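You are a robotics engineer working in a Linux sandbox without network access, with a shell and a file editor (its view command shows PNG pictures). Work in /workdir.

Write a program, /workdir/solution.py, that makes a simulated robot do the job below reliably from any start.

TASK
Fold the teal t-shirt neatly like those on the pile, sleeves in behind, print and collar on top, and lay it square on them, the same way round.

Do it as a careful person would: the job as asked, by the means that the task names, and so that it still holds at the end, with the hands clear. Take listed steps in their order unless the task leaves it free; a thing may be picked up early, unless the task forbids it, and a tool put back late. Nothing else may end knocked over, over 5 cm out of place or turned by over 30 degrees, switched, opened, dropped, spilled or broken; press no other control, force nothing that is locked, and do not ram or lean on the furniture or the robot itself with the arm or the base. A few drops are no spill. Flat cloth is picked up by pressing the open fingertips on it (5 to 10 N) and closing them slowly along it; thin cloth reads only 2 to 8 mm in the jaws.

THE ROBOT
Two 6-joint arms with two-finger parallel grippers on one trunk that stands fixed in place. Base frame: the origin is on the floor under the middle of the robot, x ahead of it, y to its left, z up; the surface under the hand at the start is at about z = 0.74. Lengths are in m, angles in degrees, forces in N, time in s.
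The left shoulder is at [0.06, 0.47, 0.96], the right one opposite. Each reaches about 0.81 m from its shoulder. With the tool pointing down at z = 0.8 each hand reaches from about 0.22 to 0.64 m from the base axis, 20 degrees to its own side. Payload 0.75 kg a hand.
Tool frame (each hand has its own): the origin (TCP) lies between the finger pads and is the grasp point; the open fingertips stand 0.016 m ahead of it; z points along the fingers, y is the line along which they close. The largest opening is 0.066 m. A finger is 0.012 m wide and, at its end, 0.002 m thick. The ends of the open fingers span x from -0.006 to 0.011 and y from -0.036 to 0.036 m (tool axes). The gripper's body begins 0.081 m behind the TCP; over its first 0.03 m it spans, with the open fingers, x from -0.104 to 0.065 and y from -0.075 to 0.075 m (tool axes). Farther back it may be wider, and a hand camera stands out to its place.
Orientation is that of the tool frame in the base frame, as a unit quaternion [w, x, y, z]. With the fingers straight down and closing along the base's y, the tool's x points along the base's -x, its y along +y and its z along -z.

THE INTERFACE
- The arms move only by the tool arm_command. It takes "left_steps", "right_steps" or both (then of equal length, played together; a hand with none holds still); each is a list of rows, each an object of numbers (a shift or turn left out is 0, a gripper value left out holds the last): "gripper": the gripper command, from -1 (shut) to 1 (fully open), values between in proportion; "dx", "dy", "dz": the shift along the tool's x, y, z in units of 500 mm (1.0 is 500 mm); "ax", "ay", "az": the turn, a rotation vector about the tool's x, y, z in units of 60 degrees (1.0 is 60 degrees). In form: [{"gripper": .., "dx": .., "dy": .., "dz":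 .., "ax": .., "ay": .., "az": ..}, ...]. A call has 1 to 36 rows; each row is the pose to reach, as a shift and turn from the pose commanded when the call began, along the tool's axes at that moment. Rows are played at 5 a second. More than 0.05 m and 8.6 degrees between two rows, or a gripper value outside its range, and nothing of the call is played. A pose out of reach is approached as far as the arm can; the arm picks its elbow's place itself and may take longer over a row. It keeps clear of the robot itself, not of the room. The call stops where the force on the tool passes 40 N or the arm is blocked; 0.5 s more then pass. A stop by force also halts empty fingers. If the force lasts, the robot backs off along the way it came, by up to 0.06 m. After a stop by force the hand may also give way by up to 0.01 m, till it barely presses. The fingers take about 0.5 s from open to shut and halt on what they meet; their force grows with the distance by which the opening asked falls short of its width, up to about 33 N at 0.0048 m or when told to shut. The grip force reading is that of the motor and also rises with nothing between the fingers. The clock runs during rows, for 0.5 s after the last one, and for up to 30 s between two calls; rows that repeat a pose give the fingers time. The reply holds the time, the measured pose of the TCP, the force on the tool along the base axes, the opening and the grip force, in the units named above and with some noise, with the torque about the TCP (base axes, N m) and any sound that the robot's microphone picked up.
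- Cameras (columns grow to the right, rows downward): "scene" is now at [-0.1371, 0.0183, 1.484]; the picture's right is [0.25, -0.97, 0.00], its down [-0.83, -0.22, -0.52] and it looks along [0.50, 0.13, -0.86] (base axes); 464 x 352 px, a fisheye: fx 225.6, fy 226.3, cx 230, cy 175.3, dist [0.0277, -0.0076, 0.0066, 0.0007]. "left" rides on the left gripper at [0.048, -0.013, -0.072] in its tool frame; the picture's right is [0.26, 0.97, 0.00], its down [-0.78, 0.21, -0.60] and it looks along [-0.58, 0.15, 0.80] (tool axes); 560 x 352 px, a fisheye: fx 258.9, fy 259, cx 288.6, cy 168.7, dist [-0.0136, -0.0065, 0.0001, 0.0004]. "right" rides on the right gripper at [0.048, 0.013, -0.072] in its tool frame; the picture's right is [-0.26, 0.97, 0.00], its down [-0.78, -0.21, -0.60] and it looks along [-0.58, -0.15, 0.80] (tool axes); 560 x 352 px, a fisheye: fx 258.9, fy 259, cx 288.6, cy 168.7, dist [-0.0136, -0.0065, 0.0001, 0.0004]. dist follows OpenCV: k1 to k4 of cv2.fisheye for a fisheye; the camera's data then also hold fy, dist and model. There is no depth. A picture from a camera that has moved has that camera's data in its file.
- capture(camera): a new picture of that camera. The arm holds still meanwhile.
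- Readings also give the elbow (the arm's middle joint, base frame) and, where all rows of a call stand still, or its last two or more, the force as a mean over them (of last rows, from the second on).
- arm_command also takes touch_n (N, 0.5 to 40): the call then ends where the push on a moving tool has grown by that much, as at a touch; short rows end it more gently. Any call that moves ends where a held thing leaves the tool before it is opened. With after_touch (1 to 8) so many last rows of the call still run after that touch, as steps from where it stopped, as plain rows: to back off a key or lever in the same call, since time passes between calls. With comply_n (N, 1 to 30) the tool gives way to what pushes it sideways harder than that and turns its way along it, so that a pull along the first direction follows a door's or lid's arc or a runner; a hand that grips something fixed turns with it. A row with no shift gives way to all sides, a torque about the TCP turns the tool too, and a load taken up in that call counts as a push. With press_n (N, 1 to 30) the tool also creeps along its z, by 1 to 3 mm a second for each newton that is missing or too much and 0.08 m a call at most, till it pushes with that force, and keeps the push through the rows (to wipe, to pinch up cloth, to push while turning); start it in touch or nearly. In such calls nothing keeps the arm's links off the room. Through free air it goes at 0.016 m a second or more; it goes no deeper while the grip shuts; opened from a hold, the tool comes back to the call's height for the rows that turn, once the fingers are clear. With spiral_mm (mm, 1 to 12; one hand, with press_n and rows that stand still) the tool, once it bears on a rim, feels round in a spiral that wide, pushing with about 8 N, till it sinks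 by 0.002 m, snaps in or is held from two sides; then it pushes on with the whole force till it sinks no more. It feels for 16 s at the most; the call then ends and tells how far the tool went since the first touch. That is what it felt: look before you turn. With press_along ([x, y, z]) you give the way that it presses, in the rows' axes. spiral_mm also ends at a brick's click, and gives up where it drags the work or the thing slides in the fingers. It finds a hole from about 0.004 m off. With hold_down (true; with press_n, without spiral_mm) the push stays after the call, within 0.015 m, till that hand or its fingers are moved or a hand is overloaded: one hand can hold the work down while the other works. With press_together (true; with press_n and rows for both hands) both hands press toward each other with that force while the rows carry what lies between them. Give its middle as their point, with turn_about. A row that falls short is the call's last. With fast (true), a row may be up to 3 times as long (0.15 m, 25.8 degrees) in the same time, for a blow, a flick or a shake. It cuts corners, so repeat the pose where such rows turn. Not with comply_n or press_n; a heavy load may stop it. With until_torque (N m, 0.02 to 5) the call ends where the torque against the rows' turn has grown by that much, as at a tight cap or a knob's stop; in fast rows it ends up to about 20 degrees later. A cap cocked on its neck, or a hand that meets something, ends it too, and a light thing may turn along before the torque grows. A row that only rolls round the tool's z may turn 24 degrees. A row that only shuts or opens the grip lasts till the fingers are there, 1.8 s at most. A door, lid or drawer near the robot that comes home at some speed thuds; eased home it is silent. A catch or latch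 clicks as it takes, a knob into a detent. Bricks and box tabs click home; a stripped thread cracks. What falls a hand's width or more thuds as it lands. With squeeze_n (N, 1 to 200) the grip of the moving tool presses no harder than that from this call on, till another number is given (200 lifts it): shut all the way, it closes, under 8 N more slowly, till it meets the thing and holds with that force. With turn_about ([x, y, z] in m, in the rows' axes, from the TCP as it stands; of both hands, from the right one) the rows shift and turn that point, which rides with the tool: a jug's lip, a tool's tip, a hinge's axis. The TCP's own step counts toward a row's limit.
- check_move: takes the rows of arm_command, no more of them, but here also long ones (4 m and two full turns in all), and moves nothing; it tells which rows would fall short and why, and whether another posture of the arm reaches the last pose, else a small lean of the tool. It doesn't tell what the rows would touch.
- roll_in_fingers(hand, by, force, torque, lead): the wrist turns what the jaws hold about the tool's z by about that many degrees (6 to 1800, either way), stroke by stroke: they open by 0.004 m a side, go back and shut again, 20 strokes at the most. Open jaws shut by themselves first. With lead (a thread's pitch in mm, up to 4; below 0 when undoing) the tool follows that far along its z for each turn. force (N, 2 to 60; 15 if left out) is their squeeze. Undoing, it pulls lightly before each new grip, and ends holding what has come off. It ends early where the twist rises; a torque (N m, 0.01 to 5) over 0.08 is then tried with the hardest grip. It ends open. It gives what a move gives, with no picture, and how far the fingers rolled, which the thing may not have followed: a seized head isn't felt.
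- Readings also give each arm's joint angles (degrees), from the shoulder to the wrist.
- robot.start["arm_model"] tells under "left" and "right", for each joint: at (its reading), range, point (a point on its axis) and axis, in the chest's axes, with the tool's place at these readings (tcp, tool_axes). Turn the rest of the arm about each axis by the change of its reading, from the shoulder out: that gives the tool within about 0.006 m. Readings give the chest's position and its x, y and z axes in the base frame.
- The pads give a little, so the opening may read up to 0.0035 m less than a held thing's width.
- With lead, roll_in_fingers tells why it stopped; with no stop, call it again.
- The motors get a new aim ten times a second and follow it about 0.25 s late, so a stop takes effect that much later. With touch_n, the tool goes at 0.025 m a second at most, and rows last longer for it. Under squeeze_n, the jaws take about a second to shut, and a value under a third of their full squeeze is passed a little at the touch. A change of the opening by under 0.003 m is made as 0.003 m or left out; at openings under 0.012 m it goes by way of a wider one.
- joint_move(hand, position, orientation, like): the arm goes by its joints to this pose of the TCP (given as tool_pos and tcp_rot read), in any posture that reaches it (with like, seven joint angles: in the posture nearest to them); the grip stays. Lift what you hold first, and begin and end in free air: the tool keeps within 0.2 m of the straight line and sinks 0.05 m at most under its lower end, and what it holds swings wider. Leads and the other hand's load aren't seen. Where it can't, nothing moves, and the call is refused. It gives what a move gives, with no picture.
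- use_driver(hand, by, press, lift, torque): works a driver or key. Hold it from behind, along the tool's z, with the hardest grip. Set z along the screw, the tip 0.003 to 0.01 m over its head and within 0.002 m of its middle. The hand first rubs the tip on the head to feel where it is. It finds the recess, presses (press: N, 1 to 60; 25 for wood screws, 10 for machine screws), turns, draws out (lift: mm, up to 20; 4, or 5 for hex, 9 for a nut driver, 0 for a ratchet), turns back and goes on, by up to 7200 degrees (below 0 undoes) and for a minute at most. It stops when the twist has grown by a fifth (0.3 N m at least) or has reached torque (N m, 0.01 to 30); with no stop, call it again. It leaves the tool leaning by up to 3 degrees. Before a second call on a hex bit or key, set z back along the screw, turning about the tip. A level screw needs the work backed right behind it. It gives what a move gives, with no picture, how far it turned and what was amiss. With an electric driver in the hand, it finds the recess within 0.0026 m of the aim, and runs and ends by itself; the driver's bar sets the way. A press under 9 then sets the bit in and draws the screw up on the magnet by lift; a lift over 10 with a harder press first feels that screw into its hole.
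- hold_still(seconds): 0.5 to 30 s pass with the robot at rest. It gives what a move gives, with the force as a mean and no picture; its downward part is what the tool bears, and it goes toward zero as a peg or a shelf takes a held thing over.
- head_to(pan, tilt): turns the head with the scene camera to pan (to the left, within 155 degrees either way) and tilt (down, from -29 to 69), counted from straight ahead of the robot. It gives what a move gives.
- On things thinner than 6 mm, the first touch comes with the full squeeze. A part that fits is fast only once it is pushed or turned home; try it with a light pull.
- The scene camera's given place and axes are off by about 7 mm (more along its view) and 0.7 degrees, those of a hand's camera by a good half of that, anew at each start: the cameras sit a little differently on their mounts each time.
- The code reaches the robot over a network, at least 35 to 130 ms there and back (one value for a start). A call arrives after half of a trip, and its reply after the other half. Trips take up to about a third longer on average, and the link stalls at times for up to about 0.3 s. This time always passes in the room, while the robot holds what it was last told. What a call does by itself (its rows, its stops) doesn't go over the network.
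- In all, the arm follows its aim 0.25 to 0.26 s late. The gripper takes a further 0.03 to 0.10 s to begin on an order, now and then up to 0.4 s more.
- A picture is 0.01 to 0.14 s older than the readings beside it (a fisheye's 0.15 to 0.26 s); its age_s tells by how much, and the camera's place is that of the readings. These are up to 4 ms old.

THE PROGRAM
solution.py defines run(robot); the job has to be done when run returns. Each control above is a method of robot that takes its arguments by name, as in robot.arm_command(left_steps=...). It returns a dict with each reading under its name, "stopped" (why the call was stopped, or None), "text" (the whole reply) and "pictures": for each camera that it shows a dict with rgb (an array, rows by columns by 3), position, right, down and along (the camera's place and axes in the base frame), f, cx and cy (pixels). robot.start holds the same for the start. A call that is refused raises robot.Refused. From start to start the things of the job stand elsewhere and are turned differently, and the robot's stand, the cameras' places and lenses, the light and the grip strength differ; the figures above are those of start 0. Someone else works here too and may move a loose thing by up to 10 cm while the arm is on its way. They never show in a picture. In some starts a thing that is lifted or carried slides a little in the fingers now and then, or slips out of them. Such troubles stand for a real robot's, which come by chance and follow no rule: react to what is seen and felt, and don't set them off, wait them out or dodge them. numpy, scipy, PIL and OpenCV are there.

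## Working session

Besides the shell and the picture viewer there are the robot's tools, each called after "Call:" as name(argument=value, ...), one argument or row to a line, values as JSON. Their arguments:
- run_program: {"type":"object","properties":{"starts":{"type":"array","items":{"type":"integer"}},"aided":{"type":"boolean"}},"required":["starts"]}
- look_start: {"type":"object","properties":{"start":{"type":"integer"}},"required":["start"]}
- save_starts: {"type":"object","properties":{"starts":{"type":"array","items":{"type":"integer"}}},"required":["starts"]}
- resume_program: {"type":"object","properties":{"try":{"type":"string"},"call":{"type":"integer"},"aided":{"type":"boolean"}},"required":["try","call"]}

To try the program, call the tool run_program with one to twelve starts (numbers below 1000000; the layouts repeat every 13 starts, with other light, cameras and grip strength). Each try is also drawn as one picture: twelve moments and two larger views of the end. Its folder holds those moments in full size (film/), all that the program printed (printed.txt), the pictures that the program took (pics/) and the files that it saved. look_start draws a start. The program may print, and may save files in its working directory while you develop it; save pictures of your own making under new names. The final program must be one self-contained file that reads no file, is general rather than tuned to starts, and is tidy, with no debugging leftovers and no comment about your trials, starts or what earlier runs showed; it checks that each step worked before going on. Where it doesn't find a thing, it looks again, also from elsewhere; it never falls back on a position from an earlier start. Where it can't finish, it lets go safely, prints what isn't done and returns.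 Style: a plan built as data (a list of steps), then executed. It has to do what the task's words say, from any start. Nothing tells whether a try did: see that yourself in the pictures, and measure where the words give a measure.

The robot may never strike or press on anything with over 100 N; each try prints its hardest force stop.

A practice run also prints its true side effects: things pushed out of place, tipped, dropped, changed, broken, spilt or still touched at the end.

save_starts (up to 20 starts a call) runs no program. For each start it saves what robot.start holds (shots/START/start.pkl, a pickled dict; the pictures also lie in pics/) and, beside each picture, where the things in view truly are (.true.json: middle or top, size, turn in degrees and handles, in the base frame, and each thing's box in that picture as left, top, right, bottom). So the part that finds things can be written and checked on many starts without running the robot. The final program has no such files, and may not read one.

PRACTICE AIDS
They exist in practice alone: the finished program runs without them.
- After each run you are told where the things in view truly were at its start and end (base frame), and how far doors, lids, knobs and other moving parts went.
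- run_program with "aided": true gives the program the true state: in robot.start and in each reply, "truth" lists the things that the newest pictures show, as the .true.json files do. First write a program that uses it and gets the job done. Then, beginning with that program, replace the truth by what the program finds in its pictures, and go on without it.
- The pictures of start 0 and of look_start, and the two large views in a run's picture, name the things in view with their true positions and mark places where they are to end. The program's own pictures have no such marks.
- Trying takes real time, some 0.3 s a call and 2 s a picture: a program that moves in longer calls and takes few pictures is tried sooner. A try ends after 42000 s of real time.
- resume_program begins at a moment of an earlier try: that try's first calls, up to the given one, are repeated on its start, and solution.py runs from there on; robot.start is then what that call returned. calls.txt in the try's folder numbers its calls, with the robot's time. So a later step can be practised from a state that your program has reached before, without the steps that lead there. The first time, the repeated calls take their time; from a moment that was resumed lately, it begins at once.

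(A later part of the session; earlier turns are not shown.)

View /workdir/dev/t.png

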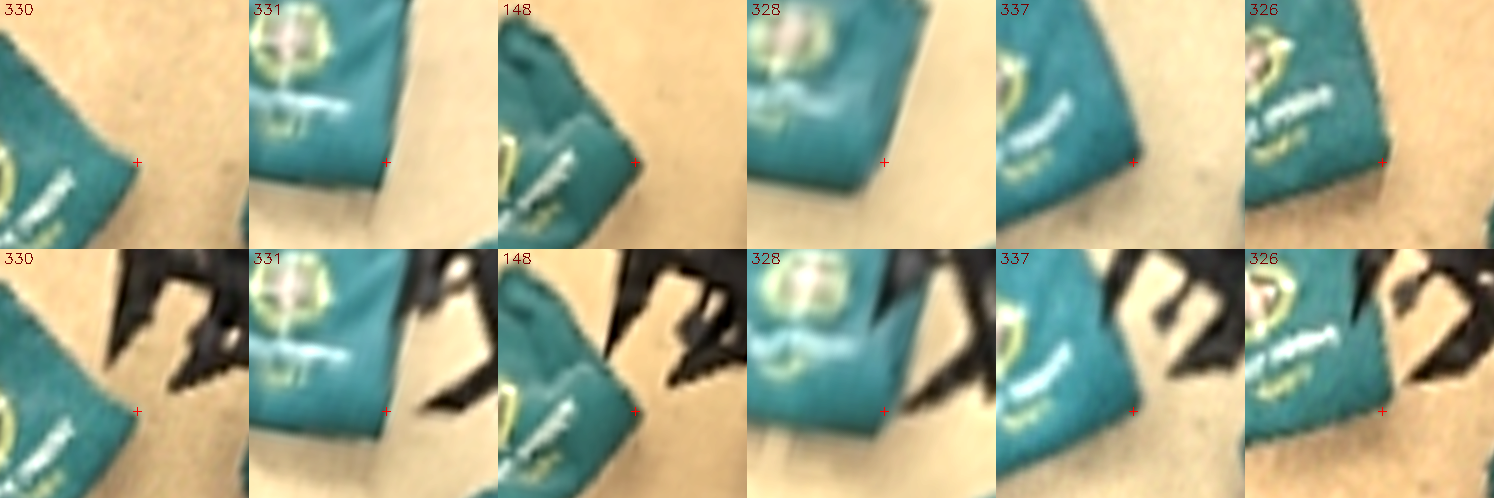

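```bash
cd /workdir; ls dev; wc -l dev/p*.py dev/wdev.py; cat dev/mk.sh
```

```text
all.png
an.py
ca.py
cat.py
cl.py
cu.py
cu2.py
dr.py
du.py
e1.py
e2.py
e3.py
e4.py
e5.py
e6.py
e7.py
fin.py
fin2.py
fu.py
geo.py
hp.py
hs.py
hw.py
lib0.py
log.txt
mk.sh
mock.py
mock2.py
multi.py
nk.py
old12
old14
old15
old16
old18
old19
old20
old24
p0_head.py
p1_vision.py
p2_motion.py
p3_old_tuck.py
p3_steps.py
pe.py
pf.py
pk.py
reach.py
sc.py
sc2.py
sheet.py
sl.py
st.py
su.py
sv.py
t.png
t2.png
t3.png
t4.png
t5.png
tab.py
tc.py
tcol.py
tf.py
tfin.py
tfin2.py
tl.py
tm.py
tm2.py
tmask.py
to.py
to2.py
tops.py
tp.py
tp2.py
tq.py
tv1.py
tv2.py
tw.py
v0.py
v10.py
v13.py
v14.py
v15.py
v16.py
v17.py
v18.py
v19.py
v20.py
v21.py
v22.py
v25.py
w10.py
w9.py
wbase.py
wd.py
wdev.py
x1.py
   62 dev/p0_head.py
  299 dev/p1_vision.py
  144 dev/p2_motion.py
  188 dev/p3_old_tuck.py
  496 dev/p3_steps.py
   13 dev/pe.py
    8 dev/pf.py
   23 dev/pk.py
   69 dev/wdev.py
 1302 total
#!/bin/bash
# mk.sh [variant file]: builds solution.py; without a variant, the plain program
cd /workdir/dev
if [ -n "$1" ]; then cat p0_head.py p1_vision.py p2_motion.py p3_steps.py wdev.py $1 > ../solution.py; else cat p0_head.py p1_vision.py p2_motion.py p3_steps.py > ../solution.py; fi
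```

```bash
cd /workdir/dev; cat p0_head.py p1_vision.py
```

```text
"""Fold a flat t-shirt, sleeves behind and print on top, and lay it square on the pile.

The shirt is slid sideways and laid over on its print, which folds the first side in. The second
side and then the upper half are folded over, so that print and collar come on top again, and
the packet is drawn by one corner up on to the pile. The head's camera checks every step.

Shirt coordinates: u runs from the hem to the collar, v to the left of that; metres, degrees.
"""
from contextlib import contextmanager, suppress
from copy import copy
from dataclasses import dataclass, replace
from typing import Callable

import cv2
import numpy as np
from scipy.ndimage import binary_fill_holes
from scipy.optimize import least_squares
from scipy.spatial.transform import Rotation

TABLE_Z = 0.742
PILE_HEIGHT = 0.059
PACKET_HEIGHT = 0.022
SHIRT_LENGTH = 0.385
SHIRT_LEFT_HALF = ((0.0, 0.151), (0.228, 0.151), (0.220, 0.188), (0.304, 0.233),
                   (0.360, 0.120), (0.379, 0.070), (0.393, 0.050), (0.385, 0.030))
HEM_CORNER, SLEEVE_TIP = SHIRT_LEFT_HALF[0], SHIRT_LEFT_HALF[3]
HALF_WIDTH = 0.086
PRINT_U = 0.275
PRINT_SIZE = 0.14
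# How far toward the collar, from the centre of the pile's outline, its middle and a shirt's print lie.
PILE_MIDDLE, PILE_PRINT = 0.012, -0.005


class Trouble(Exception):
    """A step did not go as planned."""


def heading(degrees):
    """Horizontal unit vector."""
    return np.array([np.cos(np.radians(degrees)), np.sin(np.radians(degrees))])


def bearing(vector):
    return np.degrees(np.arctan2(vector[1], vector[0]))


def unit(vector):
    return heading(bearing(vector))


def wrap(degrees):
    return (degrees + 180) % 360 - 180


def turn(vector):
    """Rotation matrix of a rotation vector in degrees."""
    return Rotation.from_rotvec(vector, degrees=True).as_matrix()


def turn_vector(matrix):
    return Rotation.from_matrix(matrix).as_rotvec(degrees=True)


# ---------------------------------------------------------------- shapes

def clip_polygon(points, inside):
    """The part of a polygon where the linear function inside is positive."""
    kept = []
    for a, b in zip(points, np.roll(points, -1, axis=0)):
        fa, fb = inside(a), inside(b)
        if fa >= 0:
            kept.append(a)
        if fa * fb < 0:
            kept.append(a + (b - a) * fa / (fa - fb))
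    return np.array(kept)


def distance_to_outline(points, polygon):
    sides = np.roll(polygon, -1, axis=0) - polygon
    offsets = points[:, None] - polygon
    along = np.clip((offsets * sides).sum(2) / ((sides ** 2).sum(1) + 1e-12), 0, 1)
    return np.linalg.norm(offsets - along[..., None] * sides, axis=2).min(1)


@dataclass(frozen=True)
class Shirt:
    """A shirt on the table: its place, its folds (none by default) and its rim's heights.

    Each entry of free names fields that vary together when the shape is fitted to a picture;
    most_wrong is the area (m2) by which the cloth may differ from the shape.
    """
    x: float = 0.0
    y: float = 0.0
    yaw: float = 0.0
    left: float = 0.3
    right: float = 0.3
    left_flare: float = 0.0
    right_flare: float = 0.0
    length: float = SHIRT_LENGTH
    scale: float = 1.0
    heights: tuple = (0.002,)
    half_outline: tuple = SHIRT_LEFT_HALF
    free: tuple = ()
    most_wrong: float = 0.005

    @property
    def centre(self):
        return np.array([self.x, self.y])

    @property
    def up(self):
        return heading(self.yaw)

    @property
    def across(self):
        return heading(self.yaw + 90)

    @property
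    def bottom(self):
        return SHIRT_LENGTH - self.length

    def at(self, u, v):
        along = u - SHIRT_LENGTH + self.length / 2
        return self.centre + self.scale * (self.up * along + self.across * v)

    def side(self, sign, u):
        """v of the left (sign 1) or right (sign -1) fold at u."""
        width, flare = (self.left, self.left_flare) if sign > 0 else (self.right, self.right_flare)
        return sign * (width + flare * (u - SHIRT_LENGTH + self.length / 2))

    def moved(self, centre, yaw):
        return replace(self, x=centre[0], y=centre[1], yaw=yaw)

    def outline(self):
        points = np.array([*self.half_outline, *((u, -v) for u, v in self.half_outline[::-1])])
        points[points[:, 0] == 0, 0] = min(self.bottom, 0)
        points = clip_polygon(points, lambda p: self.side(1, p[0]) - p[1])
        points = clip_polygon(points, lambda p: p[1] - self.side(-1, p[0]))
        points = clip_polygon(points, lambda p: p[0] - self.bottom)
        return np.array([self.at(u, v) for u, v in points])


FLAT = Shirt(most_wrong=0.02)
ONE_SIDE_IN = Shirt(right=HALF_WIDTH, heights=(0.005,), free=(("right",), ("right_flare",)))
STRIP = Shirt(left=HALF_WIDTH, right=HALF_WIDTH, heights=(0.008,),
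              free=(("left", "right"), ("left_flare", "right_flare"), ("length",)))
PACKET = Shirt(left=HALF_WIDTH, right=HALF_WIDTH, length=0.185, heights=(0.006, 0.018),
               half_outline=((0.0, 0.15), (SHIRT_LENGTH, 0.15)), free=(("left", "right"), ("length",)))
PILE = Shirt(left=0.085, right=0.085, length=0.18, heights=(0.012, PILE_HEIGHT - 0.01))


# ---------------------------------------------------------------- seeing

MAP_ORIGIN = np.array([0.20, -0.74])
MAP_SIZE = (370, 620)
MAP_STEP = 0.002
LEAST_SEEN = 0.5
LEAST_LIKENESS = 0.4


class Camera:
    """The fisheye of one picture, with a correction (shift, turn) of its given pose."""

    def __init__(self, picture, correction):
        self.picture = picture
        self.position = np.array(picture["position"]) + correction[:3]
        axes = np.array([picture[name] for name in ("right", "down", "along")])
        self.axes = axes @ turn(correction[3:]).T

    def project(self, points):
        x, y, z = np.moveaxis((points - self.position) @ self.axes.T, -1, 0)
        radius = np.hypot(x, y) + 1e-12
        angle = np.arctan2(radius, z)
        pic = self.picture
        scale = angle * np.polyval([*pic["dist"][::-1], 1], angle ** 2) / radius
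        return np.stack([pic["cx"] + pic["f"] * scale * x, pic["cy"] + pic["fy"] * scale * y], -1)

    def sample(self, points):
        pixels = self.project(points).astype(np.float32)
        return cv2.remap(np.float32(self.picture["rgb"]), pixels, None, cv2.INTER_CUBIC)


def disc(radius):
    size = 2 * round(radius / MAP_STEP) + 1
    return cv2.getStructuringElement(cv2.MORPH_ELLIPSE, (size, size))


def grown(mask, radius):
    """A mask of the map grown by radius, or shrunk if that is negative."""
    operation = cv2.dilate if radius > 0 else cv2.erode
    return operation(np.uint8(mask), disc(abs(radius))) > 0


def large_parts(mask, area):
    _, labels, stats, _ = cv2.connectedComponentsWithStats(np.uint8(mask))
    return mask & (stats[labels, cv2.CC_STAT_AREA] * MAP_STEP ** 2 > area)


def map_points(mask):
    return MAP_ORIGIN + np.argwhere(mask)[:, ::-1] * MAP_STEP


class View:
    """A picture redrawn as a map of the table: where there is cloth, print and bare table."""

    def __init__(self, camera):
        self.camera = camera
        x, y = np.meshgrid(*(MAP_ORIGIN[i] + MAP_STEP * np.arange(MAP_SIZE[i]) for i in (0, 1)))
        rgb = camera.sample(np.dstack([x, y, np.full_like(x, TABLE_Z)]))
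        red, green, blue = np.moveaxis(rgb, -1, 0)
        tealish = (green > 1.4 * red + 8) & (abs(blue - green) < 0.3 * green)
        woody = (red > 1.1 * blue) & (green > np.percentile(green, 45))
        if min(tealish.sum(), woody.sum()) < 1000:
            raise Trouble("no teal cloth is in view")
        colours = np.array([np.median(rgb[tealish], axis=0), np.median(rgb[woody], axis=0)])
        teal, wood = np.moveaxis(rgb @ np.linalg.pinv(colours), -1, 0)
        bluish = blue * colours[0, 1] > 1.3 * green * colours[0, 2]
        plain = large_parts(grown((teal > np.maximum(3 * wood, 0.2)) & ~bluish, -0.002), 0.001)
        self.cloth = binary_fill_holes(grown(plain, 0.01) & (teal > np.maximum(wood, 0.2)))
        self.bare = large_parts((wood > np.maximum(teal, 0.4)) & ~self.cloth, 0.008)
        self.ink = np.clip(wood - 0.12, 0, 1) * ~grown(self.bare, 0.008)
        self.rim_mask = self.cloth & grown(~self.cloth, 0.002) & grown(self.bare, 0.006)

    @property
    def rim(self):
        return map_points(self.rim_mask)

    def without(self, shirt, margin):
        """The same view with nothing seen at and about a shape."""
        view, keep = copy(self), ~grown(self.mask(shirt), margin)
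        view.cloth, view.bare, view.rim_mask = self.cloth & keep, self.bare & keep, self.rim_mask & keep
        return view

    def on_map(self, points, height):
        """Where points at a height over the table appear on the map."""
        eye = self.camera.position
        return eye[:2] + (points - eye[:2]) * (eye[2] - TABLE_Z) / (eye[2] - TABLE_Z - height)

    def silhouette(self, shirt):
        outline = shirt.outline()
        levels = [self.on_map(outline, height) for height in shirt.heights]
        if len(levels) == 1:
            return levels[0]
        points = np.vstack(levels)
        return points[cv2.convexHull(np.float32(points), returnPoints=False)[:, 0]]

    def mask(self, shirt):
        corners = np.int32((self.silhouette(shirt) - MAP_ORIGIN) / MAP_STEP * 16)
        return cv2.fillPoly(np.zeros(MAP_SIZE[::-1], np.uint8), [corners], 1, shift=4) > 0

    def search(self, shirt, yaws):
        """The place and yaw at which the shape best covers cloth and leaves the table bare."""
        def coarse(image):
            return cv2.resize(np.float32(image), None, fx=0.25, fy=0.25, interpolation=cv2.INTER_AREA)

        evidence = coarse(np.float32(self.cloth) - self.bare)
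        middle = np.array(MAP_SIZE) // 8
        start = MAP_ORIGIN + middle * 4 * MAP_STEP
        found = []
        for yaw in yaws:
            inside = self.mask(shirt.moved(start, yaw))
            pattern = coarse(2.0 * inside - grown(inside, 0.03))
            score = cv2.filter2D(evidence, -1, pattern, anchor=tuple(middle.tolist()),
                                 borderType=cv2.BORDER_CONSTANT)
            _, best, _, place = cv2.minMaxLoc(score)
            found.append((best, shirt.moved(MAP_ORIGIN + np.array(place) * 4 * MAP_STEP, yaw)))
        return max(found, key=lambda item: item[0])[1]

    def refine(self, shirt):
        """Fit the shape to the cloth's rim."""
        groups = [("x",), ("y",), ("yaw",), *shirt.free]
        spread = np.array([0.05, 0.05, 20] + [0.2 if "flare" in g[0] else 0.03 for g in shirt.free])

        def varied(changes):
            values = {name: getattr(shirt, name) + change
                      for group, change in zip(groups, changes * spread) for name in group}
            return replace(shirt, **values)

        rim, changes = self.rim, np.zeros(len(groups))
        for reach, softness in ((0.035, 0.008), (0.015, 0.003)):
            near = rim[distance_to_outline(rim, self.silhouette(varied(changes))) < reach][::2]
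            changes = least_squares(
                lambda c: np.append(distance_to_outline(near, self.silhouette(varied(c))), 0.005 * c),
                changes, bounds=(-1, 1), loss="cauchy", f_scale=softness, xtol=1e-3, max_nfev=25).x
        return varied(changes)

    def misfit(self, shirt):
        """Share of the shape that is seen as cloth, and the area (m2) lacking or sticking out."""
        inside = self.mask(shirt)
        lacking = grown(inside, -0.012) & self.bare
        _, pieces = cv2.connectedComponents(np.uint8(self.cloth))
        joined = np.isin(pieces, pieces[inside]) & (pieces > 0)
        beyond = joined & ~grown(inside, 0.014)
        seen = (inside & self.cloth).sum() / max(inside.sum(), 1)
        return seen, (lacking.sum() + beyond.sum()) * MAP_STEP ** 2

    def fit(self, shirt, yaws):
        """The shape where it is seen; where its width is free, other widths are tried as well."""
        for change in (0, -0.02, 0.02) if shirt.free else (0,):
            guess = replace(shirt, **{name: getattr(shirt, name) + change
                                      for group in shirt.free[:1] for name in group})
            found = self.refine(self.search(guess, yaws))
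            seen, wrong = self.misfit(found)
            if seen > LEAST_SEEN and wrong < shirt.most_wrong:
                return found
        raise Trouble("the cloth is not seen in the shape that it should have")

    def corner(self, near, direction, beyond=0.04):
        """The point of the cloth's rim about a place that lies farthest in a direction."""
        offsets = self.rim - near
        points = self.rim[(np.linalg.norm(offsets, axis=1) < 0.04) & (offsets @ direction < beyond)]
        if len(points) < 10:
            return near
        reach = points @ direction
        return points[reach > reach.max() - 0.003].mean(0)

    def edge(self, near, direction):
        """The point of the cloth's rim that lies from a place in a direction, or just behind it."""
        offsets = self.rim - near
        ahead, aside = offsets @ direction, offsets @ heading(bearing(direction) + 90)
        close = (abs(ahead) < 0.03) & (abs(aside) < 0.008)
        return near + direction * (np.median(ahead[close]) if close.any() else 0)

    def shortfall(self, shirt, v):
        """How much shorter than the shape the cloth is, from hem to shoulder, about the line at v."""
        band = replace(shirt, length=shirt.length + 0.08, half_outline=((0.0, 0.015), (SHIRT_LENGTH, 0.015)))
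        band = self.mask(band.moved(shirt.centre + v * shirt.across, shirt.yaw))
        return shirt.length * (1 - (band & self.cloth).sum() / (band & self.mask(shirt)).sum())

    def extent(self, height):
        """The longer side of the smallest rectangle round the largest piece of cloth, at that height."""
        pieces, _ = cv2.findContours(np.uint8(self.cloth), cv2.RETR_EXTERNAL, cv2.CHAIN_APPROX_SIMPLE)
        _, sides, _ = cv2.minAreaRect(max(pieces, key=cv2.contourArea))
        return max(sides) * MAP_STEP * (1 - height / (self.camera.position[2] - TABLE_Z))

    def change_since(self, earlier):
        """The area (m2) that has turned from cloth to bare table, or back."""
        gone = grown(earlier.cloth, -0.008) & self.bare
        come = grown(earlier.bare, -0.008) & self.cloth
        return (gone | come).sum() * MAP_STEP ** 2

    def ink_patch(self, centre, yaw, height, size):
        """A square of the print's map at a height; rows run along the yaw, columns across it."""
        steps = np.arange(-size / 2, size / 2 + 1e-6, MAP_STEP)
        points = centre + steps[:, None, None] * heading(yaw) + steps[:, None] * heading(yaw + 90)
        cells = (self.on_map(points, height) - MAP_ORIGIN) / MAP_STEP
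        return cv2.remap(np.float32(self.ink), np.float32(cells), None, cv2.INTER_LINEAR)

    def find_print(self, pattern, near, height):
        """The middle and yaw of the print that lies about a place, at that height."""
        def match(yaw):
            patch = self.ink_patch(near, yaw, height, PRINT_SIZE + 0.14)
            _, score, _, place = cv2.minMaxLoc(cv2.matchTemplate(patch, pattern, cv2.TM_CCOEFF_NORMED))
            across, up = np.array(place) * MAP_STEP - 0.07
            return score, yaw, near + up * heading(yaw) + across * heading(yaw + 90)

        _, rough, _ = max(map(match, range(-180, 180, 8)))
        score, yaw, centre = max(map(match, range(rough - 7, rough + 8)))
        if score < LEAST_LIKENESS:
            raise Trouble("the print is not seen")
        return centre, yaw
```

```bash
cd /workdir/dev; cat p2_motion.py
```

```text
# ---------------------------------------------------------------- moving

HANDS = ("left", "right")
SHOULDERS = {"left": np.array([0.06, 0.47, 0.96]), "right": np.array([0.06, -0.47, 0.96])}
UPPER_ARM, FOREARM, WRIST_TO_TIP = 0.306, 0.300, 0.216
UPPER_ARM_LOWEST = np.radians(81)
FINGERS_DOWN = np.diag([-1.0, 1.0, -1.0])
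TCP_TO_TIP = np.array([0.0025, 0.0, 0.016])
WIDE = 0.066
ARM_STIFFNESS = 1200


@dataclass(frozen=True)
class Pose:
    """The fingertips' middle, the lower one's height, and the hand's yaw, lean and opening.

    At yaw 0 the fingers close along y and the hand's camera is on the robot's side.
    The lean is a horizontal vector: its length in degrees, the way in which the fingers point.
    """
    place: np.ndarray
    height: float
    yaw: float
    lean: np.ndarray = (0.0, 0.0)
    opening: float = 0.04

    @property
    def axes(self):
        return turn([self.lean[1], -self.lean[0], 0]) @ turn([0, 0, self.yaw]) @ FINGERS_DOWN

    @property
    def tip(self):
        return np.append(self.place, TABLE_Z + self.height + abs(self.axes[2, 1]) * self.opening / 2)

    @property
    def tcp(self):
        return self.tip - self.axes @ TCP_TO_TIP

    def but(self, shift=(0, 0), rise=0.0, tilt=(0, 0), **changes):
        """A copy that is shifted, raised, leant further, or has other fields."""
        moved = replace(self, place=np.add(self.place, shift), height=self.height + rise,
                        lean=np.add(self.lean, tilt))
        return replace(moved, **changes)

    def toward(self, other, share):
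        return Pose(*(np.add(mine, share * np.subtract(theirs, mine))
                      for mine, theirs in zip(vars(self).values(), vars(other).values())))


def wrist(pose):
    return pose.tip - WRIST_TO_TIP * pose.axes[:, 2]


def reach_to_spare(hand, pose):
    """How much farther from its shoulder the wrist could go, horizontally."""
    x, y, z = wrist(pose) - SHOULDERS[hand]
    elbow_z = UPPER_ARM * np.cos(UPPER_ARM_LOWEST)
    if z > 2 * elbow_z:
        farthest = np.sqrt((UPPER_ARM + FOREARM - 0.002) ** 2 - z ** 2)
    else:
        farthest = UPPER_ARM * np.sin(UPPER_ARM_LOWEST) + np.sqrt(FOREARM ** 2 - (z - elbow_z) ** 2)
    return farthest - np.hypot(x, y)


def within_reach(hand, pose, level=False):
    """The pose, leant as little as keeps the arm from being stretched straight.

    With level, the fingertips stay level if they can, and more reach is kept in hand.
    """
    away = unit(wrist(pose) - SHOULDERS[hand])
    along = heading(pose.yaw) * (heading(pose.yaw) @ away)
    for askew in (0, 0.15, 0.4, 1) if level else (1,):
        for degrees in range(0, 45, 2):
            leant = pose.but(tilt=degrees * unit(along + askew * (away - along)))
            if reach_to_spare(hand, leant) >= (0.021 if level else 0.013):
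                return leant
    raise Trouble(f"a place is out of the {hand} hand's reach")


class Arms:
    """Moves the hands through poses and keeps track of what they were last told."""

    def __init__(self, robot):
        self.robot = robot
        self.reply = robot.start
        self.aim = {hand: self.measured(hand, near_yaw=0) for hand in HANDS}

    def measured(self, hand, near_yaw=None):
        w, x, y, z = self.reply[f"{hand}_tcp_rot"]
        axes = Rotation.from_quat([x, y, z, w]).as_matrix()
        tip = np.array(self.reply[f"{hand}_tool_pos"]) + axes @ TCP_TO_TIP
        lean = unit(axes[:, 2]) * np.degrees(np.arccos(min(-axes[2, 2], 1)))
        yaw = bearing(-(turn([-lean[1], lean[0], 0]) @ axes)[:, 0])
        near_yaw = self.aim[hand].yaw if near_yaw is None else near_yaw
        pose = Pose(tip[:2], 0.0, near_yaw + wrap(yaw - near_yaw), lean, self.reply[f"{hand}_width"])
        return pose.but(height=tip[2] - pose.tip[2])

    def move(self, *stages, step=0.04):
        """Go through the stages, each a dict of poses by hand, by at most step metres a row."""
        last = {hand: self.aim[hand] for hand in stages[0]}
        rows = []
        for stage in stages:
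            stage = {hand: within_reach(hand, pose) for hand, pose in stage.items()}
            count = 1
            for hand, pose in stage.items():
                angle = np.hypot(pose.yaw - last[hand].yaw, np.linalg.norm(pose.lean - last[hand].lean))
                count = max(count, np.linalg.norm(pose.tip - last[hand].tip) / step, angle / 7.5)
            count = int(np.ceil(count))
            rows += [{hand: last[hand].toward(pose, (i + 1) / count) for hand, pose in stage.items()}
                     for i in range(count)]
            last = stage
        for first in range(0, len(rows), 36):
            self.play(rows[first:first + 36])

    def play(self, rows):
        steps = {f"{hand}_steps": [self.row(hand, row[hand]) for row in rows] for hand in rows[0]}
        self.reply = self.robot.arm_command(**steps)
        self.aim.update(rows[-1])
        short = [f"{key}: {value}" for key, value in self.reply.items() if "out of reach" in key]
        if self.reply["stopped"] or short:
            for hand in rows[0]:
                pose = self.measured(hand)
                self.aim[hand] = pose if pose.opening > 0.012 else pose.but(opening=0)
            raise Trouble(self.reply["stopped"] or short[0])

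    def row(self, hand, pose):
        axes = self.aim[hand].axes
        shift = axes.T @ (pose.tcp - self.aim[hand].tcp) / 0.5
        rotation = turn_vector(axes.T @ pose.axes) / 60
        gripper = np.clip(2 * pose.opening / WIDE - 1, -1, 1)
        return dict(zip(("dx", "dy", "dz", "ax", "ay", "az", "gripper"),
                        map(float, [*shift, *rotation, gripper])))

    def push(self, hand):
        return self.reply[f"{hand}_contact_force"][2]

    def width(self, hand):
        return self.reply[f"{hand}_width"]


def each(poses, **changes):
    """The same change to the pose of every hand."""
    return {hand: pose.but(**changes) for hand, pose in poses.items()}
```

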